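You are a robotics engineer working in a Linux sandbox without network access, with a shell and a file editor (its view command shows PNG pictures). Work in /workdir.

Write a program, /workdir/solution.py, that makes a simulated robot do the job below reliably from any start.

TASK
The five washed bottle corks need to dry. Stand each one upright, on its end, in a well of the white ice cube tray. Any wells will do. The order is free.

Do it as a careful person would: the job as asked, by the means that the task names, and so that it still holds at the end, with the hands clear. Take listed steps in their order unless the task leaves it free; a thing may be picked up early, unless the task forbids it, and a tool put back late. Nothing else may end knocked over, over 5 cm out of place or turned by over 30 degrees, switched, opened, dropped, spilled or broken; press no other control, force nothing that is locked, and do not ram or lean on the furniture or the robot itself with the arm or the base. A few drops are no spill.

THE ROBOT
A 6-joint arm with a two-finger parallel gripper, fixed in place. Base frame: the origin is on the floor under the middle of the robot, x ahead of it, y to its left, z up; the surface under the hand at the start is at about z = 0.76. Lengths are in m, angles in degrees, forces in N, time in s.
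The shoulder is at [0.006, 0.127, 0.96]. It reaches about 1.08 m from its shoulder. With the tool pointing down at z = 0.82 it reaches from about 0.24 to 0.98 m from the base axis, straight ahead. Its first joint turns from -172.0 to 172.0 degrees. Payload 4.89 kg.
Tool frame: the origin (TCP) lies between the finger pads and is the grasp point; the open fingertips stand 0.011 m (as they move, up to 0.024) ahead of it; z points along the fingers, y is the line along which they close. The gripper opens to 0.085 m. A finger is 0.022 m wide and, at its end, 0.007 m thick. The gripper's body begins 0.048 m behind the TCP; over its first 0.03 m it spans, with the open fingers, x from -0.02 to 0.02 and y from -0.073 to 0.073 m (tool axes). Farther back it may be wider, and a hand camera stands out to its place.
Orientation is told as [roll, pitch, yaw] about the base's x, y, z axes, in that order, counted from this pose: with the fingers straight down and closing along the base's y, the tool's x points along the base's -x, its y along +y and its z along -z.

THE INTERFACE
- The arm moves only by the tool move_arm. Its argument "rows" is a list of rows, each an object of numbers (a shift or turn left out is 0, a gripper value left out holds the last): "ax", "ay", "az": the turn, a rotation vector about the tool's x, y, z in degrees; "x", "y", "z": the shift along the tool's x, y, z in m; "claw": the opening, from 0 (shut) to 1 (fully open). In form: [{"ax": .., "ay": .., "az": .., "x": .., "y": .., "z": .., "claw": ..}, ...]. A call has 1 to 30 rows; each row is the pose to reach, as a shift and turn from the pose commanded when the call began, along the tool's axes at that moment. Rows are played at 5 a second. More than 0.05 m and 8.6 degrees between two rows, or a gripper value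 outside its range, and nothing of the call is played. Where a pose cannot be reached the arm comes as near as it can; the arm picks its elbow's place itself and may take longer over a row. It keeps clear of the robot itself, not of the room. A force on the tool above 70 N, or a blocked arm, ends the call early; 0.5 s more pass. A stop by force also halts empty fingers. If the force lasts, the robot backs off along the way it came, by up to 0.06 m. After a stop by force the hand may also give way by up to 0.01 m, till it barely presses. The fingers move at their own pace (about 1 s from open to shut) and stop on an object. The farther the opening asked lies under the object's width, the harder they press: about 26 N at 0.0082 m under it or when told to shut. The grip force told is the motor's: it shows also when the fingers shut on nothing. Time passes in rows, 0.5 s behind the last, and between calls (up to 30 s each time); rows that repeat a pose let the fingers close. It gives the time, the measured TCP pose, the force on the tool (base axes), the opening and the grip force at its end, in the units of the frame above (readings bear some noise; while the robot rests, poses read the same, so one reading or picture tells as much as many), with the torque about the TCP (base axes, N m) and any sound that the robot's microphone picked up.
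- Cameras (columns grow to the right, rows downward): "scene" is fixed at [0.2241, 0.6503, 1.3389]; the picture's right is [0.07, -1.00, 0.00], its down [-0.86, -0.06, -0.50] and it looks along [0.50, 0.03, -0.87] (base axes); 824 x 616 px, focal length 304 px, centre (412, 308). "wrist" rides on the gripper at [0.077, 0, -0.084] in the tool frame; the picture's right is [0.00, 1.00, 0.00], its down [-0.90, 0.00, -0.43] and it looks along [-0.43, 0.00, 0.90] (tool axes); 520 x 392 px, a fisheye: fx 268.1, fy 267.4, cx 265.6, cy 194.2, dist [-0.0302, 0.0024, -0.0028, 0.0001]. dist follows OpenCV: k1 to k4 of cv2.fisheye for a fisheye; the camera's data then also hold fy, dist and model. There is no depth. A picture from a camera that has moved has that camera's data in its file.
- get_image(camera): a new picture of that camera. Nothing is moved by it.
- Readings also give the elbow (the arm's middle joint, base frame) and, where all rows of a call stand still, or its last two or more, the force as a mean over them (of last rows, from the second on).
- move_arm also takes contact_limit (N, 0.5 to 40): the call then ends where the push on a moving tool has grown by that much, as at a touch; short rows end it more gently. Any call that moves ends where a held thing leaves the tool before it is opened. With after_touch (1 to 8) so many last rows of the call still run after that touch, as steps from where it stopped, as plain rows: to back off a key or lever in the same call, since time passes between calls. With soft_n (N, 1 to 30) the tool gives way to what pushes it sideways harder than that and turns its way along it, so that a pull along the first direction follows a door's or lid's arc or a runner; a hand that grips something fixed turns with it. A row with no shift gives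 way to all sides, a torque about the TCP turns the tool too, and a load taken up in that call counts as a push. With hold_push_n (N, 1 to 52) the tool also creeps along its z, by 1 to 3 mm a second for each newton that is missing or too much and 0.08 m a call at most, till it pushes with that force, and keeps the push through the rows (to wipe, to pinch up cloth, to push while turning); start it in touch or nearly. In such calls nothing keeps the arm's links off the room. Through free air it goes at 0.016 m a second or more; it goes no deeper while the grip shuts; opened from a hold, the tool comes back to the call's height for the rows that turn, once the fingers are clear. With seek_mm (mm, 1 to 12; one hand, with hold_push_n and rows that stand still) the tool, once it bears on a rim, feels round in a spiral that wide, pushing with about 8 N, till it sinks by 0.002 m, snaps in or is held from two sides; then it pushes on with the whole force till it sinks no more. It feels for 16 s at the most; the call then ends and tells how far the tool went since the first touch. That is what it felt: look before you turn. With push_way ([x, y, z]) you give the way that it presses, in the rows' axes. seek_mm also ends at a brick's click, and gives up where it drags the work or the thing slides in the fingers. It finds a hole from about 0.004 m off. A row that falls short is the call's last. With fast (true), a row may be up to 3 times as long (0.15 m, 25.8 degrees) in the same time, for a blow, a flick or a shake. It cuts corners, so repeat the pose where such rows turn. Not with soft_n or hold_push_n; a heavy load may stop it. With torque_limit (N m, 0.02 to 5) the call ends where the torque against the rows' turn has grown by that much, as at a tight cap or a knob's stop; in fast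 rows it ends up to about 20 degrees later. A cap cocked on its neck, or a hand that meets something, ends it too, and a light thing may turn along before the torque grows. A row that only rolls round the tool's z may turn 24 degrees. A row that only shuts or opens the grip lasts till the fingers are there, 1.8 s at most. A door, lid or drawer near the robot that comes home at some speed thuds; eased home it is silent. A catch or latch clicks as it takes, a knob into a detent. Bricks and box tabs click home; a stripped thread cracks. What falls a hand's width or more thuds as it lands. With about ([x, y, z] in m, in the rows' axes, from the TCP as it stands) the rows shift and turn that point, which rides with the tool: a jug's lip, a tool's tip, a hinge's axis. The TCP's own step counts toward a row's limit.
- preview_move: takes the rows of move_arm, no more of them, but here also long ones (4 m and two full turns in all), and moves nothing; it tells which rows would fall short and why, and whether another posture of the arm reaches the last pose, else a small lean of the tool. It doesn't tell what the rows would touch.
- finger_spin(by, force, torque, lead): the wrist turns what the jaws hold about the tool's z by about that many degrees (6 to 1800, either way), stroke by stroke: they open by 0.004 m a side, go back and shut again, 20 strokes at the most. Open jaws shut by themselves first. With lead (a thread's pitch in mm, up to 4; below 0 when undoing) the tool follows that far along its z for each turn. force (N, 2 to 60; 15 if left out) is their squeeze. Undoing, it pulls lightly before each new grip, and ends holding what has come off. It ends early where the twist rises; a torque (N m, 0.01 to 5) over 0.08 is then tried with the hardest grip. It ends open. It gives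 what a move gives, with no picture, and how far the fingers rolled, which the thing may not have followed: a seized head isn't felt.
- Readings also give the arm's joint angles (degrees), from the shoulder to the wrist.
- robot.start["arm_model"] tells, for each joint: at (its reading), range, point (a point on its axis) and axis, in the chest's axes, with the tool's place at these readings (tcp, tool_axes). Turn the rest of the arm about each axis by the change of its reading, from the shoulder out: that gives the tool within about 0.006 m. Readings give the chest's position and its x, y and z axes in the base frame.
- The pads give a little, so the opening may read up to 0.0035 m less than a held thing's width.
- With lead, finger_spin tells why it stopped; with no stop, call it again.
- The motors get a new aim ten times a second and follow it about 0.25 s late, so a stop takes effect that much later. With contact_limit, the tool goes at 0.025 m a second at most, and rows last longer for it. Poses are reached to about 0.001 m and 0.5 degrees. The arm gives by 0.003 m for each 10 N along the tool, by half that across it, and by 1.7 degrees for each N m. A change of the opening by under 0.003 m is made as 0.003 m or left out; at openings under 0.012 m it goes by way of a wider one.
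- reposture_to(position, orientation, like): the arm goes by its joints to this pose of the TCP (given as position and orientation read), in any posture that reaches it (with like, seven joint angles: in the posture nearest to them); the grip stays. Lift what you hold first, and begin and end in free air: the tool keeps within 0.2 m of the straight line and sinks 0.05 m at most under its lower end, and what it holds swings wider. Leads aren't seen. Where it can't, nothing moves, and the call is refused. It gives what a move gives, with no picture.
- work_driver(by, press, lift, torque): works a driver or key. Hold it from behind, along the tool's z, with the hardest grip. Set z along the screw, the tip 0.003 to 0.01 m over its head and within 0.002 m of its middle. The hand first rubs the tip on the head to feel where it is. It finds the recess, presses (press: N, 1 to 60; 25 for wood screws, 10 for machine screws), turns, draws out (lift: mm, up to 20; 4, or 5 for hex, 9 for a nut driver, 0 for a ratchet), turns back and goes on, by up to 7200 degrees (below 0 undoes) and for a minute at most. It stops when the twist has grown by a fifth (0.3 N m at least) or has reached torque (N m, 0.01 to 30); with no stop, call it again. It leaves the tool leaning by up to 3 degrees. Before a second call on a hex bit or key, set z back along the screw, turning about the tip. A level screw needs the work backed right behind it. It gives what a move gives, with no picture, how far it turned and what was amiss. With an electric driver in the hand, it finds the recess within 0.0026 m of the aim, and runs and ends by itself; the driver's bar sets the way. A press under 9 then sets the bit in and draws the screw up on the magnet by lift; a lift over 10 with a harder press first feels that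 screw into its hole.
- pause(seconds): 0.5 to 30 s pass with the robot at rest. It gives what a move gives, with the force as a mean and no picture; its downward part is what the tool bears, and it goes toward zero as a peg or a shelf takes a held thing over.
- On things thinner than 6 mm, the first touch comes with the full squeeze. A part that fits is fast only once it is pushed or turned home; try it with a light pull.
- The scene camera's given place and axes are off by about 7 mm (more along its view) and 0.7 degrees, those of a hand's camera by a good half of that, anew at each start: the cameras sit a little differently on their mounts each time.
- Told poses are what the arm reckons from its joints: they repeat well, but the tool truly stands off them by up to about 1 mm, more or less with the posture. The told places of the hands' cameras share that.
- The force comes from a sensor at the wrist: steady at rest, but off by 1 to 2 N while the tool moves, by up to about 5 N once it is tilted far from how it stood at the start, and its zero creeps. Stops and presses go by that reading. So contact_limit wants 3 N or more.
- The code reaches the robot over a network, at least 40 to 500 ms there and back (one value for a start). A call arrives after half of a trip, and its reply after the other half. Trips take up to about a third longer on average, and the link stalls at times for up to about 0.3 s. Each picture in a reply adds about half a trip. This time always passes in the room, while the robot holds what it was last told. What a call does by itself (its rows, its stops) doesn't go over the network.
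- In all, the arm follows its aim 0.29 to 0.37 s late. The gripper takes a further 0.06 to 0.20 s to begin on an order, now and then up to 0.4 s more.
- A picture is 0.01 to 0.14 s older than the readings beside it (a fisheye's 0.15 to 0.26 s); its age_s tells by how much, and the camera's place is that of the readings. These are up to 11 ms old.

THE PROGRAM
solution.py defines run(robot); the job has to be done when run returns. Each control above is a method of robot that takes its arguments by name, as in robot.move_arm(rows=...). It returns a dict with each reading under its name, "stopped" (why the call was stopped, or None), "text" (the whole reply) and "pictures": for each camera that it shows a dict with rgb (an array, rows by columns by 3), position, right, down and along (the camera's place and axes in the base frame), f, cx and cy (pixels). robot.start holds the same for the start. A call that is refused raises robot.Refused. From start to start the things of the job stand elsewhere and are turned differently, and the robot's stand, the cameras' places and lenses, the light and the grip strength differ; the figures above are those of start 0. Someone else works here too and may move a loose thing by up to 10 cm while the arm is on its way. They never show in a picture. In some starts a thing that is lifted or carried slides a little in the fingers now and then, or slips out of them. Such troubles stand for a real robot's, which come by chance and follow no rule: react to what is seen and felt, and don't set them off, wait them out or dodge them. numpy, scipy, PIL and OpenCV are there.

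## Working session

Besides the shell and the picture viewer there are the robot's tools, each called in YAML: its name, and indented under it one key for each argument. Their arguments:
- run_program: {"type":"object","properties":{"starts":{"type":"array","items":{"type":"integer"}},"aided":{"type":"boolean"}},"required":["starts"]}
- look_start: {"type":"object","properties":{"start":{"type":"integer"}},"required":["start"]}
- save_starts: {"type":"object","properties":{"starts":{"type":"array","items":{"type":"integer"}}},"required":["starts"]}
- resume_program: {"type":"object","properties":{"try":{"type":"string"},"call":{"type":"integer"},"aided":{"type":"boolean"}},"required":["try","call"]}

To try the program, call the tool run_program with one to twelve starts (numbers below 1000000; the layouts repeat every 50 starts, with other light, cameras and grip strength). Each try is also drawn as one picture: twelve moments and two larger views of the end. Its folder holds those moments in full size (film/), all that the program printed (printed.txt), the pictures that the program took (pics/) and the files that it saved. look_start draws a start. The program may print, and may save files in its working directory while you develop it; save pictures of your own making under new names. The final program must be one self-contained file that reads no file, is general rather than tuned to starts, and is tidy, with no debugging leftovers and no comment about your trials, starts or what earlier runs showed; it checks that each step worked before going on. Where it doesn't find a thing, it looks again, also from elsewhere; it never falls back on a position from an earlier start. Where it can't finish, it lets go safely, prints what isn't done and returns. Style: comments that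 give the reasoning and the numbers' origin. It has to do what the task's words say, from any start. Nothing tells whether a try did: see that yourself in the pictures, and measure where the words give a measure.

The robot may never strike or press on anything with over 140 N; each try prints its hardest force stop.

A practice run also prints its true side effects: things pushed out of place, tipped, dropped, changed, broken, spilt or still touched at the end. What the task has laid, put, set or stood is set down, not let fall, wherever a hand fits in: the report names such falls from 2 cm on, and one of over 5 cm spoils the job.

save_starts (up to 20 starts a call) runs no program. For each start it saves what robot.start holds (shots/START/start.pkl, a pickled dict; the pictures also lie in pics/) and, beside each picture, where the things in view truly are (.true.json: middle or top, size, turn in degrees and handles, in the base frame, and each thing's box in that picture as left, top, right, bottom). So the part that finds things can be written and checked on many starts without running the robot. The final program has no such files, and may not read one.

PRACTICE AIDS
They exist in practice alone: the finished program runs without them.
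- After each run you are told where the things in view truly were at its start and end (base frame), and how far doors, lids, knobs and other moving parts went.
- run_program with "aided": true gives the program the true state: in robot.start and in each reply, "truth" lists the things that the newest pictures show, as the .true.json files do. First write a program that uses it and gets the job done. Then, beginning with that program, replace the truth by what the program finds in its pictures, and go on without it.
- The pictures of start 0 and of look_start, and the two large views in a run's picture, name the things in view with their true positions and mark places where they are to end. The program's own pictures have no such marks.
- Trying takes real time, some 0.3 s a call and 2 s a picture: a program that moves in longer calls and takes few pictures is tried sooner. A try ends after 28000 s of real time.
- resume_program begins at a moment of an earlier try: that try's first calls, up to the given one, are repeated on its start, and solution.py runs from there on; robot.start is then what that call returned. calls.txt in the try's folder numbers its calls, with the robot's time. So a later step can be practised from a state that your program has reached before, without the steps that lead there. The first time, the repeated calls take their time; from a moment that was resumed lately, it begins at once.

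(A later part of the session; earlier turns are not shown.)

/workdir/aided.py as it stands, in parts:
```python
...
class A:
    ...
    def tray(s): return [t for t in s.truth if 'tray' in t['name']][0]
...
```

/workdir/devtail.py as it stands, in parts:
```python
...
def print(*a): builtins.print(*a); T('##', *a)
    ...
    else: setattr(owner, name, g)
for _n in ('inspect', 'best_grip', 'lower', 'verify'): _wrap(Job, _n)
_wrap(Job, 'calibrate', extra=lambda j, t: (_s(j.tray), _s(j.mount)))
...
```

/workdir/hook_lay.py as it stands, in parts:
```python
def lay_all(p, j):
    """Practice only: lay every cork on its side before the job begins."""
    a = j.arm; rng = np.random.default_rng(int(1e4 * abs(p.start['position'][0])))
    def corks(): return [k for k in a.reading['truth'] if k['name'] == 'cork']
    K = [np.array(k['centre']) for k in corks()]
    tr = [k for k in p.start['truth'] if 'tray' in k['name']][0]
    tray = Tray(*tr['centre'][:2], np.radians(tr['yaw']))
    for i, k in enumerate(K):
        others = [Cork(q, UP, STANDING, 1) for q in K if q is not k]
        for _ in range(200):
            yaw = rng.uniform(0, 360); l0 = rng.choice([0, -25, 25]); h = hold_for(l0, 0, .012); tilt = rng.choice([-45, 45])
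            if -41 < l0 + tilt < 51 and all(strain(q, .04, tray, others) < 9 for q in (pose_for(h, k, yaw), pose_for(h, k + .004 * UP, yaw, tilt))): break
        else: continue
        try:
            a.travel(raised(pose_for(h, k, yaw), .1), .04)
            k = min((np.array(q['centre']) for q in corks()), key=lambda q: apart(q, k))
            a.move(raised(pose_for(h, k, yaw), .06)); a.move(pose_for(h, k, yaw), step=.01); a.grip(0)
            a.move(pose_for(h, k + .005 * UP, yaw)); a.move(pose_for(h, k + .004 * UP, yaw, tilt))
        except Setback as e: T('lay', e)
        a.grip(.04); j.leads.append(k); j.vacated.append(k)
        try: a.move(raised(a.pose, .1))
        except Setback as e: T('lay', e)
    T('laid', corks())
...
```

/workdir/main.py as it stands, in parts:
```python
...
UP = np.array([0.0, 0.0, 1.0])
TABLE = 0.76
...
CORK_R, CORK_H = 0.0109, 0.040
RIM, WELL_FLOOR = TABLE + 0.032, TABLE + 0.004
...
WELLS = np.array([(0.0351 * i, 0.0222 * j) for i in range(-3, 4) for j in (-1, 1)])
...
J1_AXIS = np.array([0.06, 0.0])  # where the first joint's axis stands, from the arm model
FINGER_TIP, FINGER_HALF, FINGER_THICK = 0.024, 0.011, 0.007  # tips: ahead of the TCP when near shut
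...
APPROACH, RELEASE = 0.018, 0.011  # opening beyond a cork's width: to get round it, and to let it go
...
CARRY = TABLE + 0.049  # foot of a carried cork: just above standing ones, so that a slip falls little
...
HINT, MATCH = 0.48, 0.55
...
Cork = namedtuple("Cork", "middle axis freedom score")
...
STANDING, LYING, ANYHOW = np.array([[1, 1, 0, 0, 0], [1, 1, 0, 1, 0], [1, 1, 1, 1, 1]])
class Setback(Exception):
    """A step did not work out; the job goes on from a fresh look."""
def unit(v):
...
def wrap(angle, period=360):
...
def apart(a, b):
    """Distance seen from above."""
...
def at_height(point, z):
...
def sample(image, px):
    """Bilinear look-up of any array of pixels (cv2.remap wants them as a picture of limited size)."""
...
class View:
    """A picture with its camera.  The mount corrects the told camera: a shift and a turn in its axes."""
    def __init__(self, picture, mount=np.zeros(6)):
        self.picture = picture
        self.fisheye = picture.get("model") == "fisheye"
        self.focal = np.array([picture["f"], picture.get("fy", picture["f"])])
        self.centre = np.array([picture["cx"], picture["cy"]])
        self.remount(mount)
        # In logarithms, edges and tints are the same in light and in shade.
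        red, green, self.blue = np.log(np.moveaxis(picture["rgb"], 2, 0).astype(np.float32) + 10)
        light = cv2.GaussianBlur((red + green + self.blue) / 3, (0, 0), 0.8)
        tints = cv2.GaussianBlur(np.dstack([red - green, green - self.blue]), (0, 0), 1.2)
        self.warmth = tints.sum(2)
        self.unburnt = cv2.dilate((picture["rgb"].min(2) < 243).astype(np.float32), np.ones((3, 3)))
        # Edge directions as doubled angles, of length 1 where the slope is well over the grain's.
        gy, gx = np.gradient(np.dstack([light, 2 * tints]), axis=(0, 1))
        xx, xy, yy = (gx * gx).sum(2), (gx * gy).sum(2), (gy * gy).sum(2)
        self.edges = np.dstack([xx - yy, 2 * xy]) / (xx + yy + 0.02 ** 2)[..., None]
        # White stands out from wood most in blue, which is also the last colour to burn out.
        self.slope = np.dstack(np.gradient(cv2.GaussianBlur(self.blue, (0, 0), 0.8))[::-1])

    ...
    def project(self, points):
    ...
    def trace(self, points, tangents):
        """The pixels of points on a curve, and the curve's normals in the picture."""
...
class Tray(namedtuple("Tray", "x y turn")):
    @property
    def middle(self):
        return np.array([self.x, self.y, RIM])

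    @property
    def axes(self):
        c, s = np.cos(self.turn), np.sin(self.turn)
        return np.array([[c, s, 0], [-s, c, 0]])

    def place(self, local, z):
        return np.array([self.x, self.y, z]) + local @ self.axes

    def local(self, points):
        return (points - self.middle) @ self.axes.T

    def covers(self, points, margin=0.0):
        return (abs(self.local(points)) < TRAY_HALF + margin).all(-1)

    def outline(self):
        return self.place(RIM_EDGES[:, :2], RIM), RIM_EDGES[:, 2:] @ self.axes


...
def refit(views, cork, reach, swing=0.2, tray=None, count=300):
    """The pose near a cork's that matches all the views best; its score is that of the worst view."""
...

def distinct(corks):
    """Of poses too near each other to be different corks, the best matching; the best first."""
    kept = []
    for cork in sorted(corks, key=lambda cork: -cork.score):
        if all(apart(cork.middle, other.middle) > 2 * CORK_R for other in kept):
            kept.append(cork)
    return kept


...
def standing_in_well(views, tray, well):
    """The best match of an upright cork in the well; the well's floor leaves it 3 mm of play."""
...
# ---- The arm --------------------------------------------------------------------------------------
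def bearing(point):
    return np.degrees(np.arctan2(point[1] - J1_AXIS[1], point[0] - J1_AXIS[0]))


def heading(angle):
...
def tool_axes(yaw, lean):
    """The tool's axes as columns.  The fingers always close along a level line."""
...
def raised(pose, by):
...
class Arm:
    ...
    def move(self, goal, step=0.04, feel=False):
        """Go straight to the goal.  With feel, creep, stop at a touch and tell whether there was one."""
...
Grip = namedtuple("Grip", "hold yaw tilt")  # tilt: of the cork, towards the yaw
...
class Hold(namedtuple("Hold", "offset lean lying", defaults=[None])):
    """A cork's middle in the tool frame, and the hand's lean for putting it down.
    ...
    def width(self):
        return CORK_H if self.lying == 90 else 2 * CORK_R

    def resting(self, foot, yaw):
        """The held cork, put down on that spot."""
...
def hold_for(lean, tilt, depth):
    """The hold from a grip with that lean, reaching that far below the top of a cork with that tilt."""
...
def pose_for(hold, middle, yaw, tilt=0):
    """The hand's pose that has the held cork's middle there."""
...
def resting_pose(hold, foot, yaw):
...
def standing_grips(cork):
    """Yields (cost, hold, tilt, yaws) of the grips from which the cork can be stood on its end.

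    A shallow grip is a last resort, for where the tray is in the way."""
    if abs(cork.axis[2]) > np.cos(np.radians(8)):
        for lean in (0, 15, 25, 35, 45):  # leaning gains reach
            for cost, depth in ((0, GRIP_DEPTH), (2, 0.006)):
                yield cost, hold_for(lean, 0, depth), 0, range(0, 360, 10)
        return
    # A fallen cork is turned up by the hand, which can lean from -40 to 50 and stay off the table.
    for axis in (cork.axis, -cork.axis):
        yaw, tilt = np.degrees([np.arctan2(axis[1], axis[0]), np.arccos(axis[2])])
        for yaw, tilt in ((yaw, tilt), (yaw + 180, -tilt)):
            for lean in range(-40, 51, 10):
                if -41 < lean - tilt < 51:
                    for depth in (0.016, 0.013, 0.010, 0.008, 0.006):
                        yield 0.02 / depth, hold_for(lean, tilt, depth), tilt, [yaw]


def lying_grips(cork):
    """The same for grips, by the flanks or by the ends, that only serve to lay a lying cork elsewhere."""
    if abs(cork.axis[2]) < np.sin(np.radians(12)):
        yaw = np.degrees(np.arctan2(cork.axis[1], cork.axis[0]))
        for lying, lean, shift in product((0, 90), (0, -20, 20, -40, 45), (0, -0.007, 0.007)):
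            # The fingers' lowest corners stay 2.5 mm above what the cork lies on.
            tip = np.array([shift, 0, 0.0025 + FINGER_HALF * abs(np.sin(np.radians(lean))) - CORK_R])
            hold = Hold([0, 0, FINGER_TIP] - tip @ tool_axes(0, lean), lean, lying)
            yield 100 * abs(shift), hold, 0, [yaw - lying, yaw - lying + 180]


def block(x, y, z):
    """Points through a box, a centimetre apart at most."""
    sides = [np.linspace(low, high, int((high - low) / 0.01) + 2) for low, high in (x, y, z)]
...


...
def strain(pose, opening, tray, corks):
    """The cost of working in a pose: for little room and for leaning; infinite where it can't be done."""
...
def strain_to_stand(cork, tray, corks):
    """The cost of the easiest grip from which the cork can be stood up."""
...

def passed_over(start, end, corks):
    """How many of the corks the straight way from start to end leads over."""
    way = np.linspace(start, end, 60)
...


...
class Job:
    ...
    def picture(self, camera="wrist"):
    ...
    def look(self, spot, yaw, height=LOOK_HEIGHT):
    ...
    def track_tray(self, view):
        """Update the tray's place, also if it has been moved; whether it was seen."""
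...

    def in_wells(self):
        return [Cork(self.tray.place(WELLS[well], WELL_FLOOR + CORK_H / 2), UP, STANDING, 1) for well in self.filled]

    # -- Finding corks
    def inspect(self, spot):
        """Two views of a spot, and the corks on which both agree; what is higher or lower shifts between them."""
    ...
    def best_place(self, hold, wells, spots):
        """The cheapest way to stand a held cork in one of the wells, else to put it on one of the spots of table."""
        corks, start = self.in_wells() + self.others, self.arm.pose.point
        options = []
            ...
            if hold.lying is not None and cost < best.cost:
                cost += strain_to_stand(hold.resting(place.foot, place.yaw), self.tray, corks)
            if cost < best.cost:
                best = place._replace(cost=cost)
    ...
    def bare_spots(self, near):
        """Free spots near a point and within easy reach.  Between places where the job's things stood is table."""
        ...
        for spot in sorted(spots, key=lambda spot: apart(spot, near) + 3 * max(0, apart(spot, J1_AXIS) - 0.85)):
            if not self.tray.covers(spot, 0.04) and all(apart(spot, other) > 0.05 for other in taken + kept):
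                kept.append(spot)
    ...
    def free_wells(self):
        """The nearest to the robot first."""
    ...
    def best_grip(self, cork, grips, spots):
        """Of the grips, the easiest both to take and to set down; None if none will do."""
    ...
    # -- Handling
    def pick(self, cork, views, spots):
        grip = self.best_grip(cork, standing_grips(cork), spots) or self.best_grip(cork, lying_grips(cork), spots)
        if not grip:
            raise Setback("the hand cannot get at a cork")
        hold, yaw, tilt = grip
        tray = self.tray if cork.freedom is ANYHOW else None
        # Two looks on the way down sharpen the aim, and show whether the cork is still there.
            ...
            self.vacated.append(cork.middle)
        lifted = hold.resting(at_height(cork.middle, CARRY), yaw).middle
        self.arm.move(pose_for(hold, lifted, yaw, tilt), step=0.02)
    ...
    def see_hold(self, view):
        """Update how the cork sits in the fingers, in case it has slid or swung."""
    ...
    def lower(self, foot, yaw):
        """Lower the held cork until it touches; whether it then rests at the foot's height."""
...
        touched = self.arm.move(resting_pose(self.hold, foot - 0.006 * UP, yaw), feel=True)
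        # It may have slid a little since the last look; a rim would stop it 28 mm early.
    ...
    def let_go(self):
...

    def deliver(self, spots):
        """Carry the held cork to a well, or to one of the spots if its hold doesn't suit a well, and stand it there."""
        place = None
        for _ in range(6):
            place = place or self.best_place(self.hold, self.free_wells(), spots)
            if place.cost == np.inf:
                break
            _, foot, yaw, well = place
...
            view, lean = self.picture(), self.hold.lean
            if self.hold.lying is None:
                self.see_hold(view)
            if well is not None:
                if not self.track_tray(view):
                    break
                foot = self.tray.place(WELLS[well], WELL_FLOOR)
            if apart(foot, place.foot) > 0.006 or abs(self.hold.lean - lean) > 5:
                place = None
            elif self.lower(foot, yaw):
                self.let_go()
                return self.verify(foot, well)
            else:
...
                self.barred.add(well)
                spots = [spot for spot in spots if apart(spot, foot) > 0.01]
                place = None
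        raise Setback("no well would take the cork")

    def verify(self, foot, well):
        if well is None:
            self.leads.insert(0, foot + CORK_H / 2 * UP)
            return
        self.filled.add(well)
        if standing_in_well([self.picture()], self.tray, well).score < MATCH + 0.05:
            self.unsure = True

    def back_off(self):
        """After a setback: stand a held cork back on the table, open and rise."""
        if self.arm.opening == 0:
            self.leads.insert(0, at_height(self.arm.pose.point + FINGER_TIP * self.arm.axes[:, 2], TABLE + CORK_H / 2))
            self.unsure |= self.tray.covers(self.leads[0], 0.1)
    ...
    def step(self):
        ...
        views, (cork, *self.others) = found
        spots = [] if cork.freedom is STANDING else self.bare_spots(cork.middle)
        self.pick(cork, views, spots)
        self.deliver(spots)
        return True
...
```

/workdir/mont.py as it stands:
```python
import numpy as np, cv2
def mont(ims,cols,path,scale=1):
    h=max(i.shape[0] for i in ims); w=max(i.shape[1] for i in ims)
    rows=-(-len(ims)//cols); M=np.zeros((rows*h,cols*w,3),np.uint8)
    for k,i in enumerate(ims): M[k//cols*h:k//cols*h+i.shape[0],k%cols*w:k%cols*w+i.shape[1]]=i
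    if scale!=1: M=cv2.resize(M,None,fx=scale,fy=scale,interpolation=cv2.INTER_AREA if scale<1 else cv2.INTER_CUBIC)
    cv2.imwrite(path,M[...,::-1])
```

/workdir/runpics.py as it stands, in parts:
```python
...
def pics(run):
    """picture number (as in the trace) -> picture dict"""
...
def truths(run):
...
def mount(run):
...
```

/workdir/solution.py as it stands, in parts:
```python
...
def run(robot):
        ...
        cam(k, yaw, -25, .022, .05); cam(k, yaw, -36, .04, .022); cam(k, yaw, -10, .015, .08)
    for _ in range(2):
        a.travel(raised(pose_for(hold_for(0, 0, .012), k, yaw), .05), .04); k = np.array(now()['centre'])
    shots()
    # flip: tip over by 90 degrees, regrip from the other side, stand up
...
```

View /workdir/my/a.png

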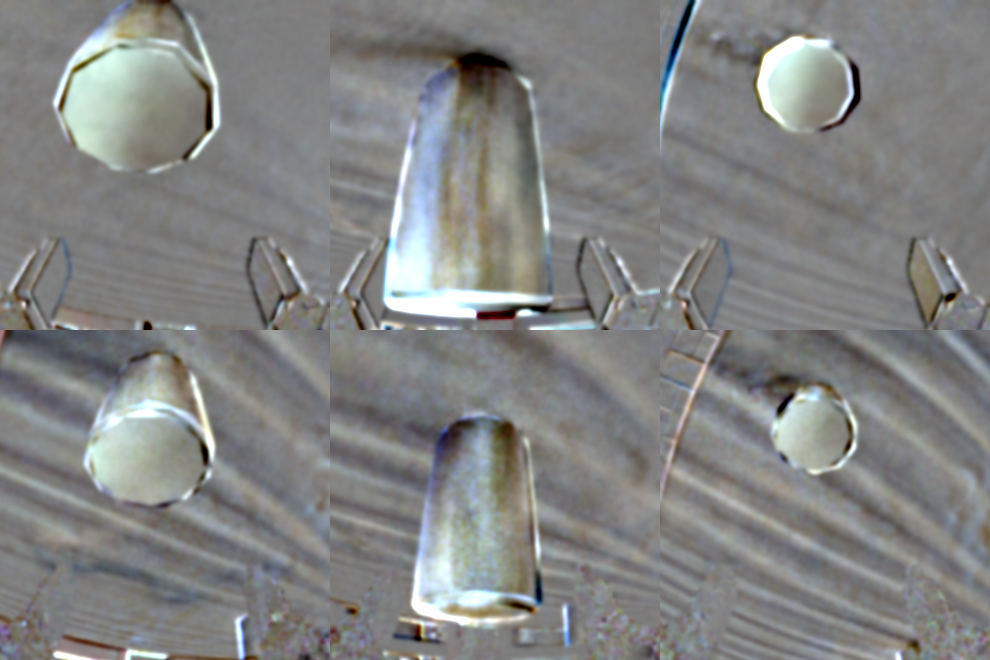

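```bash
cd /workdir && cat > v5.py <<'E'
from main import *
import runpics as rp, re, sys, pickle, glob
def cases(run):
    P=rp.pics(run); T=rp.truths(run); m=rp.mount(run)
    L=open(f'runs/{run}/trace.txt').read().split('\n'); out=[]
    for i,l in enumerate(L):
        if l.startswith('best_grip') and ' L 0' in l and 'None)' in l.split('->')[1]:
            yaw,tilt=map(float,re.findall(r'\), ([-\d.]+), ([-\d.]+)\)',l)[-1])
            cl=[x for x in L[i:] if x.startswith('  close')][:2]
            nxt=[x for x in L[i+1:] if x.startswith(('## Set','verify'))][0]
            if nxt.startswith('##') or 'None) ->' not in nxt: continue
            p=np.array(re.findall(r'C\(\[(.*?)\]',cl[1])[0].split(),float)
            ns=sorted({int(n) for x in cl for n in re.findall(r'V(\d+)',x)})
            foot=np.array(re.findall(r'\[(.*?)\]',nxt)[0].split(),float)
            t=min([t for t in T[ns[-1]+3] if t[0]=='c'],key=lambda t:apart(t[1],foot))
            top=heading(yaw)*np.sign(tilt)*(1 if t[2]<90 else -1)
            out.append((run,ns,[View(P[n],m) for n in ns],p,top))
    return out
def profile(v,p,top,n=7):
    s=unit(np.cross(top,v.origin-p)); f=np.cross(s,top); f*=np.sign(f@(v.origin-p))
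    a=np.radians(np.linspace(-45,45,9))
    pts=p+np.linspace(-.4,.4,n)[:,None,None]*CORK_H*top+CORK_R*(np.cos(a)[:,None]*f+np.sin(a)[:,None]*s)
    im=cv2.GaussianBlur(np.log(v.picture['rgb'].astype(np.float32)+1),(0,0),.6)
    q=sample(im,v.project(pts)).mean(1); return q-q.mean(0)
if __name__=='__main__':
    for r in sorted(glob.glob('runs/012_*')):
        for run,ns,vs,p,top in cases(r[5:]):
            print(run,ns,' '.join('%6.3f'%np.polyfit(np.linspace(-.5,.5,7),profile(v,p,top).mean(1),1)[0] for v in vs),np.round(np.mean([profile(v,p,top).mean(1) for v in vs[:2]],0),2))
E
python v5.py
```

```text
012_start17 [7, 8, 9, 10] -0.006  0.038  0.012 -0.113 [-0.03 -0.01  0.02  0.03  0.01  0.01 -0.02]
012_start17 [18, 19, 20, 21] -0.043 -0.005 -0.135 -0.280 [ 0.03  0.03 -0.02 -0.03 -0.02 -0.    0.01]
012_start17 [29, 30, 31, 32] -0.090 -0.145 -0.116 -0.278 [ 0.03  0.03  0.03  0.03  0.02 -0.03 -0.11]
012_start17 [48, 49, 50, 51] -0.095 -0.135 -0.194 -0.245 [ 0.03  0.05  0.04  0.01 -0.03 -0.05 -0.05]
012_start25 [7, 8, 9, 10] -0.058 -0.119 -0.058  0.060 [ 0.    0.02  0.04  0.04  0.02 -0.04 -0.09]
012_start25 [18, 19, 20, 21]  0.008 -0.027 -0.026 -0.040 [-0.02  0.    0.01  0.03  0.02 -0.   -0.04]
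012_start25 [29, 30, 31, 32]  0.075  0.070  0.067 -0.077 [-0.   -0.01 -0.03 -0.05 -0.02  0.02  0.09]
012_start25 [40, 41, 42, 43]  0.176  0.051  0.316  0.145 [-0.05 -0.04 -0.02 -0.    0.02  0.03  0.06]
012_start34 [7, 8, 9, 10] -0.037 -0.078 -0.236 -0.123 [ 0.01  0.01  0.01  0.02  0.02 -0.01 -0.06]
012_start34 [20, 21, 22, 23]  0.008  0.015  0.060 -0.011 [ 0.03  0.   -0.03 -0.05 -0.    0.01  0.04]
012_start34 [37, 38, 39, 40]  0.065  0.015  0.276  0.612 [-0.03 -0.02  0.01  0.01  0.01  0.    0.02]
012_start39 [7, 8, 9, 10]  0.143  0.084 -0.110 -0.108 [-0.09 -0.05 -0.    0.04  0.05  0.03  0.02]
012_start39 [24, 25, 26, 27] -0.061 -0.082 -0.061 -0.293 [ 0.04  0.04  0.01 -0.02 -0.04 -0.03 -0.  ]
```

```bash
cd /workdir && python - <<'E'
s=open('main.py').read()
def rep(a,b,n=1):
    global s
    assert s.count(a)==n,(a,s.count(a))
    s=s.replace(a,b)

rep('''        light = cv2.GaussianBlur((red''','''        self.light = cv2.GaussianBlur((red''')
rep('np.dstack([light, 2 * tints])','np.dstack([self.light, 2 * tints])')
rep('''def distinct(corks):''','''def lies(cork):
    return abs(cork.axis[2]) < np.sin(np.radians(15))


def end_for_end(cork):
    return cork._replace(axis=-cork.axis)


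def lightness_of_end(view, cork):
    """How light the end is that a lying cork's axis points to, whatever the picture's exposure."""
    across = np.array([UP, np.cross(cork.axis, UP)])
    patch = 0.005 * np.mgrid[-1:1:9j, -1:1:9j].reshape(2, -1).T @ across
    return sample(view.light, view.project(cork.middle + CORK_H / 2 * cork.axis + patch)).mean() - view.light.mean()


def distinct(corks):''')
rep('''def bearing(point):
    return np.degrees(np.arctan2(point[1] - J1_AXIS[1], point[0] - J1_AXIS[0]))
''','''def azimuth(way):
    return np.degrees(np.arctan2(way[1], way[0]))


def bearing(point):
    return azimuth(point[:2] - J1_AXIS)
''')
rep('''        return CORK_H if self.lying == 90 else 2 * CORK_R''','''        return CORK_H if self.lying in (90, 270) else 2 * CORK_R''')
a=s.index('    # A fallen cork is turned up by the hand'); b=s.index('def block(')
s=s[:a]+'''    # A fallen cork is turned up by the hand, which can lean from -40 to 50 and stay off the table.
    yaw, tilt = azimuth(cork.axis), np.degrees(np.arccos(cork.axis[2]))
    for (yaw, tilt), lean in product(((yaw, tilt), (yaw + 180, -tilt)), range(-40, 51, 10)):
        if -41 < lean - tilt < 51:
            for depth in (0.016, 0.013, 0.010, 0.008, 0.006):
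                yield 0.02 / depth, hold_for(lean, tilt, depth), tilt, [yaw]


def lying_hold(lying=0, lean=0, shift=0):
    """A hold on a lying cork, with the fingers' lowest corners 2.5 mm above what it lies on."""
    tip = np.array([shift, 0, 0.0025 + FINGER_HALF * abs(np.sin(np.radians(lean))) - CORK_R])
    return Hold([0, 0, FINGER_TIP] - tip @ tool_axes(0, lean), lean, lying)


def lying_grips(cork):
    """The grips, by the flanks or by the ends, that serve to lay a lying cork elsewhere."""
    for lying, lean, shift in product((0, 90, 180, 270), (0, -20, 20, -40, 45), (0, -0.007, 0.007)):
        yield 100 * abs(shift), lying_hold(lying, lean, shift), 0, [azimuth(cork.axis) - lying]


'''+s[b:]
rep('''def passed_over(''','''def can_turn(cork, tray, corks):
    """Whether the hand, pointing straight down, has room and reach to turn a lying cork end for end."""
    poses = [pose_for(lying_hold(), cork.middle, azimuth(cork.axis) + turn) for turn in (0, 180)]
    return (not tray.covers(cork.middle, 0.035) and all(apart(cork.middle, other.middle) > 0.05 for other in corks)
            and all(strain(pose, 2 * CORK_R + APPROACH, tray, corks) < np.inf for pose in poses))


def passed_over(''')
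rep('''                cost += strain_to_stand(hold.resting(place.foot, place.yaw), self.tray, corks)
''','''                laid = hold.resting(place.foot, place.yaw)
                cost += strain_to_stand(laid, self.tray, corks) + 10 * (not can_turn(laid, self.tray, corks))
''')
rep('''if not self.tray.covers(spot, 0.04) and all(apart(spot, other) > 0.05 for''','''if not self.tray.covers(spot, 0.045) and all(apart(spot, other) > 0.06 for''')
rep('''    def in_wells(self):
        return [Cork(self.tray.place(WELLS[well], WELL_FLOOR + CORK_H / 2), UP, STANDING, 1) for well in self.filled]
''','''    @property
    def in_the_way(self):
        """The corks known to be about, besides the one being handled."""
        middles = [self.tray.place(WELLS[well], WELL_FLOOR + CORK_H / 2) for well in self.filled]
        return self.others + [Cork(middle, UP, STANDING, 1) for middle in middles]
''')
s=s.replace('self.in_wells() + self.others','self.in_the_way')
rep('''    def pick(self, cork, views, spots):
        grip = self.best_grip(cork, standing_grips(cork), spots) or self.best_grip(cork, lying_grips(cork), spots)
        if not grip:
            raise Setback("the hand cannot get at a cork")
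        hold, yaw, tilt = grip
''','''    def pick(self, cork, views, grip, level=CARRY):
        """Take the cork and lift it until its lowest point is at that level."""
        hold, yaw, tilt = grip
''')
rep('at_height(cork.middle, CARRY), yaw).middle','at_height(cork.middle, level), yaw).middle')
rep('''        self.arm.move(resting_pose(self.hold, at_height(foot, CARRY), yaw), step=0.02)
        touched''','''        touched''')
a=s.index('    def deliver(self'); b=s.index('    def back_off(self)')
s=s[:a]+'''    def deliver(self, spots):
        """Carry the held cork to a well, or to one of the spots if its hold doesn't suit a well, and put it down."""
        place = None
        for _ in range(6):
            place = place or self.best_place(self.hold, self.free_wells(), spots)
            if place.cost == np.inf:
                break
            _, foot, yaw, well = place
            self.arm.move(resting_pose(self.hold, at_height(foot, CARRY), yaw))
            view, lean = self.picture(), self.hold.lean
            if self.hold.lying is None:
                self.see_hold(view)
            if well is not None:
                if not self.track_tray(view):
                    break
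                foot = self.tray.place(WELLS[well], WELL_FLOOR)
            if apart(foot, place.foot) > 0.006 or abs(self.hold.lean - lean) > 5:
                place = None
                continue
            above = resting_pose(self.hold, at_height(foot, CARRY), yaw)
            self.arm.move(above)
            if self.lower(foot, yaw):
                self.let_go()
                return self.verify(self.hold.resting(foot, yaw), well)
            self.arm.move(above, step=0.02)
            self.barred.add(well)
            spots, place = [spot for spot in spots if apart(spot, foot) > 0.01], None
        raise Setback("no place would take the cork")

    def verify(self, cork, well):
        """Note where the cork has been put.  One on the table is looked at when it is taken again."""
        if well is None:
            self.leads.insert(0, cork.middle)
        else:
            self.filled.add(well)
            self.unsure |= standing_in_well([self.picture()], self.tray, well).score < MATCH + 0.05
        return cork

    # -- Fallen corks
    def shift(self, cork, views):
        """Lay a lying cork where, and the way that, it is easier to deal with.  Gives it as it then lies, and views."""
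        spots = self.bare_spots(cork.middle)
        grip = self.best_grip(cork, lying_grips(cork), spots)
        if grip is None:
            return cork, views
        self.pick(cork, views, grip)
        cork = self.deliver(spots)
        views, corks, _ = self.inspect(cork.middle)
        self.leads.insert(0, cork.middle)
        self.others = [other for other in corks if apart(other.middle, cork.middle) > 0.02]
        cork = refit(views, cork, 0.004)
        if cork.score < MATCH - 0.1:
            raise Setback("a cork did not stay where it was laid")
        return cork, views

    def compare_ends(self, cork):
        """How much lighter the end looks that the axis points to than the other one."""
        lightness = []
        for way in (cork, end_for_end(cork)):
            view = self.look(way.middle + 0.09 * way.axis, azimuth(-way.axis), 0.85)
            lightness.append(lightness_of_end(view, refit([view], way, 0.002, swing=0.05)))
        return lightness[0] - lightness[1]

    def find_top(self, cork, views):
        """The lying cork with its axis pointing to what was its top.

        A cork's top is about a tenth darker than its foot.  Light and shade make a greater
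        difference, but that part stays the same when the cork is turned end for end."""
        before = self.compare_ends(cork)
        foot, yaw = at_height(cork.middle, TABLE), azimuth(cork.axis)
        self.pick(cork, views, Grip(lying_hold(), yaw, 0), TABLE + 0.005)
        self.arm.move(resting_pose(self.hold, foot + 0.005 * UP, yaw + 180))
        self.lower(foot, yaw + 180)
        self.let_go()
        self.leads.insert(0, cork.middle)
        return cork if self.compare_ends(cork) < before else end_for_end(cork)

    def prepare(self, cork, views):
        """Get a lying cork ready to be stood on its foot again.  Gives it, pointing to its top, and views."""
        if not can_turn(cork, self.tray, self.in_the_way):
            cork, views = self.shift(cork, views)
        if can_turn(cork, self.tray, self.in_the_way):
            cork = self.find_top(cork, views)
        # The wrist comes down on the side of the top, so that should not point away from the robot.
        if strain_to_stand(cork, self.tray, self.in_the_way) > 9:
            cork, views = self.shift(cork, views)
        return cork, views

    # -- The course of the job
'''+s[b:]
rep('''        spots = [] if cork.freedom is STANDING else self.bare_spots(cork.middle)
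        self.pick(cork, views, spots)
''','''        if lies(cork):
            cork, views = self.prepare(cork, views)
        elif cork.axis[2] < 0:
            cork = end_for_end(cork)
        spots = [] if cork.freedom is STANDING else self.bare_spots(cork.middle)
        grip = (self.best_grip(cork, standing_grips(cork), spots)
                or self.best_grip(cork, standing_grips(end_for_end(cork)), spots))
        if grip is None:
            raise Setback("the hand cannot get at a cork")
        self.pick(cork, views, grip)
''')
open('main.py','w').write(s)
E
sed -i "s/for _n in ('inspect', 'best_grip', 'lower', 'verify')/for _n in ('inspect', 'best_grip', 'lower', 'verify', 'compare_ends', 'find_top', 'shift')/" devtail.py
python - <<'E'
s=open('/workdir/hook_lay.py').read()
s=s.replace("l0 = rng.choice([0, -25, 25])","l0 = rng.choice([0, -20, 20, 45, -35])").replace("range(200)","range(600)").replace("< 9 for","< 12 for")
s=s.replace("""            k = min((np.array(q['centre']) for q in corks()), key=lambda q: apart(q, k))
            a.move(raised(pose_for(h, k, yaw), .06)); ""","""            for _ in range(2):
                k = min((np.array(q['centre']) for q in corks()), key=lambda q: apart(q, k)); a.move(raised(pose_for(h, k, yaw), .05))
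            """)
open('/workdir/hook_lay.py','w').write(s)
E
cat main.py devtail.py hook_lay.py > solution.py; python -c "import solution"
```

```text
(no output)
```

run_program:
  starts: [39,34,29,36]
  aided: true

```text
start 39: the program ran to its end; ended at 1342 s after 487 calls; force stops 0; side effects: cork tipped; cork tipped; picture: runs/016_start39/film.png
truly, at the start (base frame, m): cork middle [0.857, 0.675, 0.78], turned -149.0 degrees; ice cube tray middle [0.615, 0.63, 0.776], turned -20.0 degrees; cork middle [0.827, 0.477, 0.78], turned -51.0 degrees; cork middle [0.436, 0.681, 0.78], turned -59.0 degrees; cork middle [0.226, 0.475, 0.78], turned 101.0 degrees; cork middle [0.527, 0.379, 0.78], turned 137.0 degrees
truly, at the end (base frame, m): cork middle [0.706, 0.572, 0.784], turned -146.0 degrees; ice cube tray middle [0.615, 0.63, 0.776], turned -20.0 degrees; cork middle [0.607, 0.609, 0.784], turned -50.0 degrees; cork middle [0.523, 0.687, 0.784], turned -81.0 degrees; cork middle [0.54, 0.633, 0.784], turned 67.0 degrees; cork middle [0.589, 0.661, 0.784], turned 62.0 degrees; cider cup middle [0.773, 0.841, 0.789], turned -127.0 degrees; round loaf middle [0.5, 0.9, 0.812], turned -90.0 degrees
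Setback: the cork slipped out of the fingers.
Setback: the cork slipped out of the fingers.
All five corks stand upright in wells of the tray.

start 34: the program ran to its end; ended at 1345 s after 451 calls; force stops 0; side effects: cork tipped; picture: runs/016_start34/film.png
truly, at the start (base frame, m): cork middle [0.926, 0.449, 0.78], turned -70.0 degrees; ice cube tray middle [0.597, 0.586, 0.776], turned -174.0 degrees; cork middle [0.736, 0.399, 0.78], turned 156.0 degrees; cork middle [0.468, 0.372, 0.78], turned -72.0 degrees; cork middle [0.557, 0.398, 0.78], turned -162.0 degrees; cork middle [0.558, 0.452, 0.78], turned -18.0 degrees
truly, at the end (base frame, m): cork middle [0.602, 0.562, 0.784], turned -34.0 degrees; ice cube tray middle [0.597, 0.586, 0.776], turned -174.0 degrees; cork middle [0.56, 0.603, 0.784], turned -45.0 degrees; cork middle [0.492, 0.596, 0.784], turned 132.0 degrees; cork middle [0.665, 0.614, 0.784], turned 63.0 degrees; cork middle [0.531, 0.556, 0.784], turned -83.0 degrees; round loaf middle [0.55, 0.8, 0.812], turned -90.0 degrees; cider cup middle [0.823, 0.74, 0.789], turned -127.0 degrees; spoon middle [0.32, 0.81, 0.764], turned 0.0 degrees; jam jar middle [0.62, 0.99, 0.809], turned -24.0 degrees; breakfast bowl middle [0.32, 0.93, 0.792], turned 23.0 degrees
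Setback: a cork is not where it was.
Setback: the cork slipped out of the fingers.
All five corks stand upright in wells of the tray.

start 29: the program ran to its end; ended at 1840 s after 660 calls; force stops 0; side effects: cork tipped; cork tipped; cork tipped; picture: runs/016_start29/film.png
truly, at the start (base frame, m): cork middle [0.761, 0.446, 0.78], turned -116.0 degrees; ice cube tray middle [0.419, 0.586, 0.776], turned 4.0 degrees; cork middle [0.668, 0.446, 0.78], turned 114.0 degrees; cork middle [0.68, 0.581, 0.78], turned 47.0 degrees; cork middle [0.271, 0.372, 0.78], turned 98.0 degrees; cork middle [0.473, 0.412, 0.78], turned 163.0 degrees
truly, at the end (base frame, m): cork middle [0.313, 0.6, 0.784], turned 99.0 degrees; ice cube tray middle [0.419, 0.586, 0.776], turned 4.0 degrees; cork middle [0.384, 0.604, 0.784], turned -92.0 degrees; cork middle [0.422, 0.564, 0.784], turned -54.0 degrees; cork middle [0.352, 0.558, 0.784], turned 62.0 degrees; cork middle [0.454, 0.61, 0.784], turned -59.0 degrees; round loaf middle [0.45, 0.85, 0.812], turned -90.0 degrees; spoon middle [0.22, 0.86, 0.764], turned 0.0 degrees; cider cup middle [0.723, 0.791, 0.789], turned -127.0 degrees; breakfast bowl middle [0.22, 0.98, 0.792], turned 23.0 degrees
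Setback: the views of the tray disagree.
Setback: the views of the tray disagree.
Setback: no place would take the cork.
Setback: a cork is not where it was.
Setback: the arm fell short of its goal.
Setback: the arm fell short of its goal.
All five corks stand upright in wells of the tray.

start 36: the program ran to its end; ended at 1249 s after 456 calls; force stops 0; side effects: cork tipped; picture: runs/016_start36/film.png
truly, at the start (base frame, m): cork middle [0.75, 0.484, 0.78], turned 81.0 degrees; ice cube tray middle [0.401, 0.563, 0.776], turned -13.0 degrees; cork middle [0.572, 0.396, 0.78], turned 38.0 degrees; cork middle [0.361, 0.269, 0.78], turned -78.0 degrees; cork middle [0.412, 0.348, 0.78], turned -103.0 degrees; cork middle [0.324, 0.447, 0.78], turned 0.0 degrees
truly, at the end (base frame, m): cork middle [0.303, 0.608, 0.784], turned 53.0 degrees; ice cube tray middle [0.401, 0.563, 0.776], turned -13.0 degrees; cork middle [0.328, 0.556, 0.784], turned 28.0 degrees; cork middle [0.372, 0.593, 0.784], turned 72.0 degrees; cork middle [0.44, 0.577, 0.784], turned 1.0 degrees; cork middle [0.396, 0.54, 0.784], turned -145.0 degrees; round loaf middle [0.45, 0.8, 0.812], turned -90.0 degrees; spoon middle [0.22, 0.81, 0.764], turned 0.0 degrees; cider cup middle [0.723, 0.741, 0.789], turned -127.0 degrees; breakfast bowl middle [0.22, 0.93, 0.792], turned 23.0 degrees; jam jar middle [0.52, 0.99, 0.809], turned -24.0 degrees
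All five corks stand upright in wells of the tray.
```

```bash
cd /workdir && cat > v6.py <<'E'
import re, sys, glob, numpy as np
import runpics as rp
from main import apart
for r in sorted(glob.glob('runs/'+sys.argv[1])):
    run=r[5:]; T=rp.truths(run); L=open(r+'/trace.txt').read().split('\n'); print('==',run); n=0; ce=[]
    for i,l in enumerate(L):
        if l.startswith('  pic'): n=int(l.split()[1])
        if l.startswith('compare_ends'): ce.append(float(l.split('->')[1].split()[0]))
        if l.startswith('##'): print('   ',l, n)
        if l.startswith('shift'): print('    shift',n,re.sub(r'0\.(\d{3})\d',r'.\1',l[:120]))
        if l.startswith('find_top'): print('    top',n,np.round(ce[-2:],3),'delta %.3f'%((ce[-2]-ce[-1])/2), re.findall(r'\[.*?\]',l)[0])
        if l.startswith('verify') and ' S 1' in l and 'None) ->' in l:
            p=np.array(re.findall(r'\[(.*?)\]',l)[0].split(),float)
            t=min([t for t in T[n+2] if t[0]=='c'],key=lambda t:apart(t[1],p)); print('    erected',n,t[1],t[2])
E
python v6.py '016_*'
```

```text
== 016_start29
    ## Setback: the views of the tray disagree. 6
    ## Setback: the views of the tray disagree. 12
    top 26 [0.764 0.922] delta -0.079 [0.7683 0.4319 0.7709]
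    erected 29 [0.768 0.431 0.78 ] 180.0
    top 43 [0.912 0.791] delta 0.061 [0.6769 0.4281 0.7709]
    erected 46 [0.677 0.428 0.78 ] 0.0
    top 60 [0.808 0.88 ] delta -0.036 [0.6679 0.5921 0.7709]
    shift 65 shift (C([.667 .592 .770] t90 L 0.65), (V53, V54)) -> (C([.666 .592 .770] t90 L 0.56), (V64, V65))  11.9s
    erected 69 [0.667 0.594 0.78 ] 0.0
    top 79 [0.934 0.893] delta 0.020 [0.2637 0.3874 0.7709]
    ## Setback: no place would take the cork. 87
    ## Setback: a cork is not where it was. 90
    top 106 [1.009 1.004] delta 0.003 [0.4841 0.4217 0.7709]
    shift 111 shift (C([.484 .421 .770] t90 L 0.69), (V99, V100)) -> (C([.483 .422 .770] t90 L 0.72), (V110, V111))  21.5s
    erected 115 [0.484 0.424 0.78 ] 180.0
    ## Setback: the arm fell short of its goal. 154
    ## Setback: the arm fell short of its goal. 155
    ## All five corks stand upright in wells of the tray. 165
== 016_start34
    ## Setback: a cork is not where it was. 11
    top 19 [1.236 1.065] delta 0.086 [0.4699 0.3555 0.7709]
    erected 22 [0.469 0.355 0.78 ] 0.0
    ## Setback: the cork slipped out of the fingers. 26
    top 40 [1.114 1.094] delta 0.010 [0.5382 0.3822 0.7709]
    shift 45 shift (C([.538 .382 .770] t90 L 0.77), (V33, V34)) -> (C([.538 .382 .770] t90 L 0.81), (V44, V45))  20.2s
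    erected 48 [0.538 0.382 0.78 ] 0.0
    top 64 [1.166 1.254] delta -0.044 [0.7095 0.3451 0.7709]
    erected 67 [0.709 0.345 0.78 ] 0.0
    top 81 [0.078 0.199] delta -0.060 [0.5382 0.4571 0.7709]
    erected 84 [0.539 0.456 0.78 ] 180.0
    ## All five corks stand upright in wells of the tray. 98
== 016_start36
    top 14 [1.143 1.173] delta -0.015 [0.7378 0.4972 0.7709]
    erected 17 [0.738 0.496 0.78 ] 0.0
    top 31 [1.251 1.452] delta -0.100 [0.5831 0.4123 0.7709]
    erected 34 [0.583 0.412 0.78 ] 0.0
    top 48 [0.971 1.084] delta -0.057 [0.3327 0.2756 0.7709]
    erected 51 [0.349 0.347 0.78 ] 0.0
    top 65 [0.655 0.837] delta -0.091 [0.3065 0.4417 0.7709]
    erected 68 [0.307 0.442 0.78 ] 180.0
    top 82 [1.191 1.166] delta 0.013 [0.4126 0.3307 0.7709]
    erected 85 [0.413 0.33  0.78 ] 0.0
    ## All five corks stand upright in wells of the tray. 93
== 016_start39
    top 14 [1.056 1.103] delta -0.024 [0.4305 0.6993 0.7709]
    ## Setback: the cork slipped out of the fingers. 16
    top 26 [1.061 1.028] delta 0.017 [0.4293 0.6985 0.7709]
    shift 31 shift (C([.429 .698 .770] t90 L 0.77), (V19, V20)) -> (C([.427 .699 .770] t90 L 0.79), (V30, V31))  12.4s
    erected 34 [0.428 0.698 0.78 ] 0.0
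    top 48 [0.46  0.431] delta 0.014 [0.2064 0.4712 0.7709]
    ## Setback: the cork slipped out of the fingers. 50
    shift 57 shift (C([.198 .457 .770] t90 L 0.72), (V51, V52)) -> (C([.197 .457 .770] t90 L 0.78), (V56, V57))  14.8s
    top 63 [-1.033 -0.977] delta -0.028 [0.1977 0.4573 0.7709]
    erected 66 [0.258 0.514 0.78 ] 180.0
    top 80 [0.926 0.836] delta 0.045 [0.5189 0.3934 0.7709]
    erected 83 [0.519 0.393 0.78 ] 180.0
    ## All five corks stand upright in wells of the tray. 111
```

```bash
cd /workdir && cat > v7.py <<'E'
import re, sys, glob, numpy as np
import runpics as rp
from main import *
from mont import mont
def cases(pat):
    for r in sorted(glob.glob('runs/'+pat)):
        run=r[5:]; T=rp.truths(run); L=open(r+'/trace.txt').read().split('\n'); n=0; ce=[]; last=None; P=None
        for i,l in enumerate(L):
            if l.startswith('  pic'): n=int(l.split()[1])
            if l.startswith('compare_ends'): ce.append((n,float(l.split('->')[1].split()[0])))
            if l.startswith('## Set'): last=None
            if l.startswith('find_top'): last=(ce[-2],ce[-1],np.array(re.findall(r'\[(.*?)\]',l)[0].split(),float))
            if l.startswith('verify') and ' S 1' in l and 'None) ->' in l and last:
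                p=np.array(re.findall(r'\[(.*?)\]',l)[0].split(),float)
                t=min([t for t in T[n+2] if t[0]=='c'],key=lambda t:apart(t[1],p))
                P=P or rp.pics(run); m=rp.mount(run)
                (n0,b),(n1,a),mid=last
                sign=np.sign(b-a)*(1 if t[2]<90 else -1)   # +1: the + end was the foot before the turn
                vs=[View(P[k],m) for k in (n0-1,n0,n1-1,n1)]
                ax=unit(at_height(vs[0].origin-vs[1].origin,0))
                # views ordered (foot, top) for each of the two sides
                pairs=[(vs[0],vs[2],ax),(vs[3],vs[1],-ax)] if sign>0 else [(vs[2],vs[0],ax),(vs[1],vs[3],-ax)]
                yield run,n1,mid,pairs,t[2]<90
if __name__=='__main__':
    ims=[]
    for run,n,mid,pairs,ok in cases(sys.argv[1]):
        row=[]; txt=''
        for f,t,ax in pairs:
            cs=[refit([v],Cork(mid,ax,LYING,0),0.002,swing=0.1) for v in (f,t)]
            l=[lightness_of_end(v,c) for v,c in zip((f,t),cs)]
            txt+=' | top %.2f foot-top %6.3f dang %4.1f exp %.3f'%(l[1],l[0]-l[1],wrap(azimuth(cs[0].axis)-azimuth(cs[1].axis)),f.light.mean()-t.light.mean())
            row+=[cv2.resize(cv2.getRectSubPix(v.picture['rgb'],(60,70),tuple(map(float,v.project(mid)))),(180,210),interpolation=cv2.INTER_CUBIC) for v in (f,t)]
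        print(run,n,ok,txt)
        if not ok: ims+=row
    mont(ims,8,'my/a.png')
E
python v7.py '016_*'
```

```text
016_start29 26 False  | top 0.32 foot-top -0.021 dang -3.4 exp 0.047 | top -0.47 foot-top -0.135 dang  6.3 exp -0.030
016_start29 43 True  | top 0.28 foot-top  0.042 dang -2.3 exp -0.042 | top -0.58 foot-top  0.078 dang  0.6 exp 0.065
016_start29 60 True  | top 0.22 foot-top  0.044 dang  0.6 exp 0.013 | top -0.61 foot-top  0.030 dang -1.1 exp -0.028
016_start29 106 False  | top 0.32 foot-top -0.030 dang  4.2 exp 0.055 | top -0.71 foot-top  0.025 dang -4.8 exp -0.037
016_start34 19 True  | top 0.40 foot-top  0.077 dang -2.4 exp -0.088 | top -0.76 foot-top  0.095 dang  0.9 exp -0.000
016_start34 40 True  | top 0.44 foot-top  0.015 dang -2.3 exp -0.052 | top -0.65 foot-top  0.005 dang  0.8 exp -0.073
016_start34 64 True  | top 0.53 foot-top  0.066 dang  1.8 exp 0.098 | top -0.66 foot-top  0.021 dang -2.3 exp -0.062
016_start34 81 False  | top -0.19 foot-top -0.050 dang -4.3 exp 0.080 | top -0.32 foot-top -0.070 dang  1.3 exp 0.042
016_start36 14 True  | top 0.43 foot-top  0.014 dang -5.1 exp -0.140 | top -0.72 foot-top  0.015 dang -3.0 exp -0.065
016_start36 31 True  | top 0.35 foot-top  0.080 dang  0.7 exp -0.061 | top -1.02 foot-top  0.119 dang -0.6 exp 0.021
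016_start36 48 True  | top 0.46 foot-top  0.041 dang  3.0 exp 0.044 | top -0.59 foot-top  0.070 dang -1.9 exp -0.062
016_start36 65 False  | top 0.18 foot-top -0.084 dang -0.7 exp 0.064 | top -0.56 foot-top -0.099 dang  0.6 exp -0.036
016_start36 82 True  | top 0.61 foot-top  0.010 dang  1.3 exp 0.134 | top -0.57 foot-top  0.014 dang  0.2 exp 0.015
016_start39 26 True  | top 0.04 foot-top  0.052 dang  1.2 exp -0.085 | top -0.97 foot-top -0.019 dang  1.3 exp 0.030
016_start39 63 False  | top -0.74 foot-top -0.085 dang  0.5 exp -0.018 | top 0.21 foot-top  0.029 dang -0.9 exp -0.048
016_start39 80 False  | top 0.26 foot-top -0.030 dang -1.9 exp -0.061 | top -0.61 foot-top -0.065 dang -2.9 exp -0.036
```

View /workdir/my/a.png

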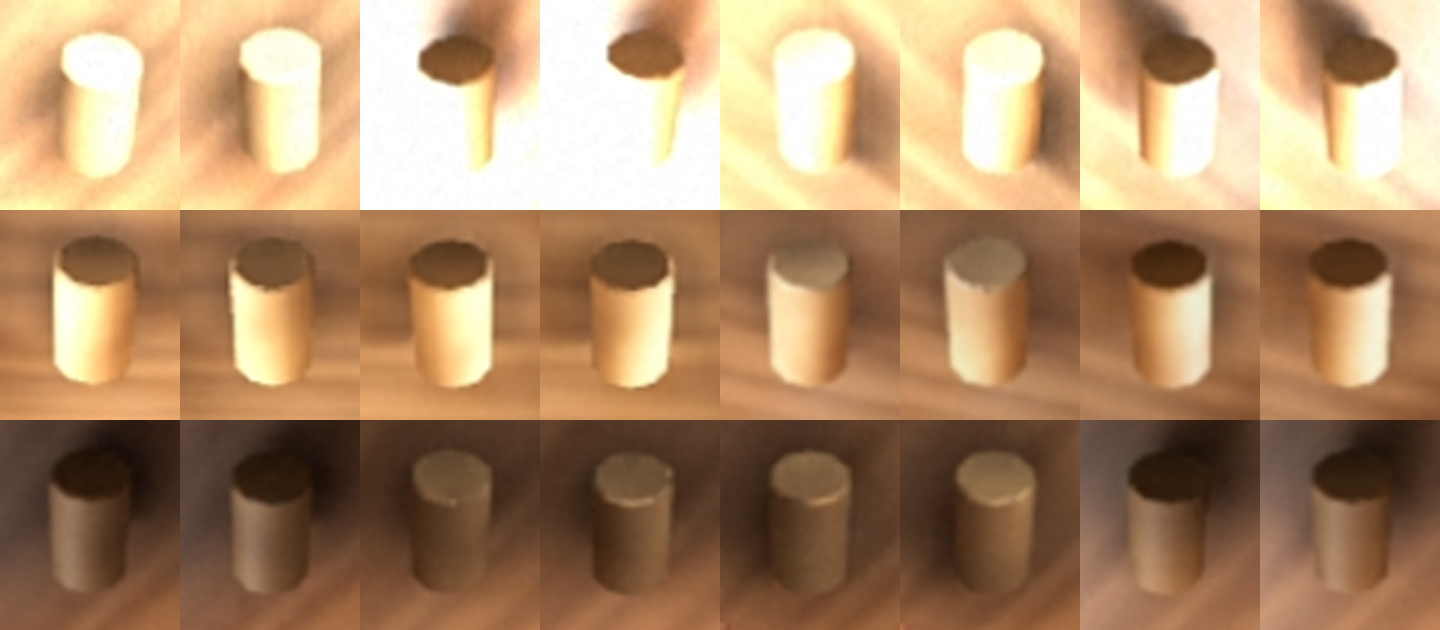

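```bash
cd /workdir && cat > v8.py <<'E'
from v7 import *
np.set_printoptions(linewidth=200,suppress=True,precision=3)
for run,n,mid,pairs,ok in list(cases('016_*'))[::3]:
    f,t,ax=pairs[0]
    A,B=[cv2.GaussianBlur(v.picture['rgb'].astype(np.float32),(0,0),2)[20:230,80:440] for v in (f,t)]
    print(run,n)
    for c in range(3):
        a,b=A[...,c].ravel(),B[...,c].ravel()
        print('  ',np.array([np.median(np.log(b[m]/a[m])) if m.sum()>50 else np.nan for m in [(a>lo)&(a<lo+25) for lo in range(10,250,25)]]))
E
python v8.py
```

```text
016_start29 26
   [   nan    nan    nan    nan -0.06  -0.078 -0.081 -0.081 -0.072 -0.   ]
   [   nan    nan -0.042 -0.081 -0.085 -0.084 -0.074 -0.079 -0.081 -0.006]
   [   nan -0.051 -0.091 -0.089 -0.075 -0.082 -0.083 -0.083 -0.081 -0.073]
016_start29 106
   [   nan    nan    nan -0.106 -0.093 -0.079 -0.088 -0.097 -0.103 -0.001]
   [   nan    nan -0.108 -0.087 -0.078 -0.086 -0.105 -0.107 -0.098 -0.025]
   [   nan    nan -0.102 -0.085 -0.11  -0.097 -0.1   -0.099 -0.101 -0.002]
016_start34 64
   [   nan -0.119 -0.125 -0.118 -0.112 -0.107 -0.106 -0.106 -0.106 -0.048]
   [-0.13  -0.136 -0.125 -0.112 -0.11  -0.108 -0.111 -0.213 -0.143 -0.005]
   [-0.158 -0.135 -0.116 -0.115 -0.118 -0.249 -0.264 -0.222 -0.171 -0.018]
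016_start36 31
   [  nan 0.175 0.133 0.085 0.067 0.066 0.065 0.063 0.064 0.061]
   [ 0.185  0.142  0.08   0.07   0.067  0.065  0.066 -0.026  0.024  0.057]
   [ 0.183  0.093  0.072  0.068  0.068  0.067  0.064 -0.046  0.007  0.046]
016_start36 82
   [-0.197 -0.186 -0.174 -0.152 -0.146 -0.145 -0.146 -0.148 -0.137 -0.127]
   [-0.218 -0.189 -0.157 -0.151 -0.152 -0.152 -0.14  -0.141 -0.137 -0.132]
   [-0.251 -0.171 -0.159 -0.162 -0.133 -0.147 -0.148 -0.144 -0.139 -0.132]
016_start39 80
   [0.073 0.068 0.068 0.069 0.061 0.063 0.062 0.059   nan   nan]
   [0.073 0.073 0.073 0.065 0.062 0.059 0.105   nan   nan   nan]
   [0.083 0.079 0.068 0.06  0.202 0.117 0.091   nan   nan   nan]
```

```bash
cd /workdir && cat > v8.py <<'E'
from v7 import *
ims=[]
for run,n,mid,pairs,ok in list(cases('016_*'))[::3]:
    f,t,ax=pairs[0]
    A,B=[np.log(cv2.GaussianBlur(v.picture['rgb'].astype(np.float32),(0,0),2)+5) for v in (f,t)]
    d=B-A; d-=np.median(d[:230,100:430],axis=(0,1)); ims.append(np.clip(128+d*1000,0,255).astype(np.uint8))
mont(ims,3,'my/a.png')
E
python v8.py
```

```text
(no output)
```

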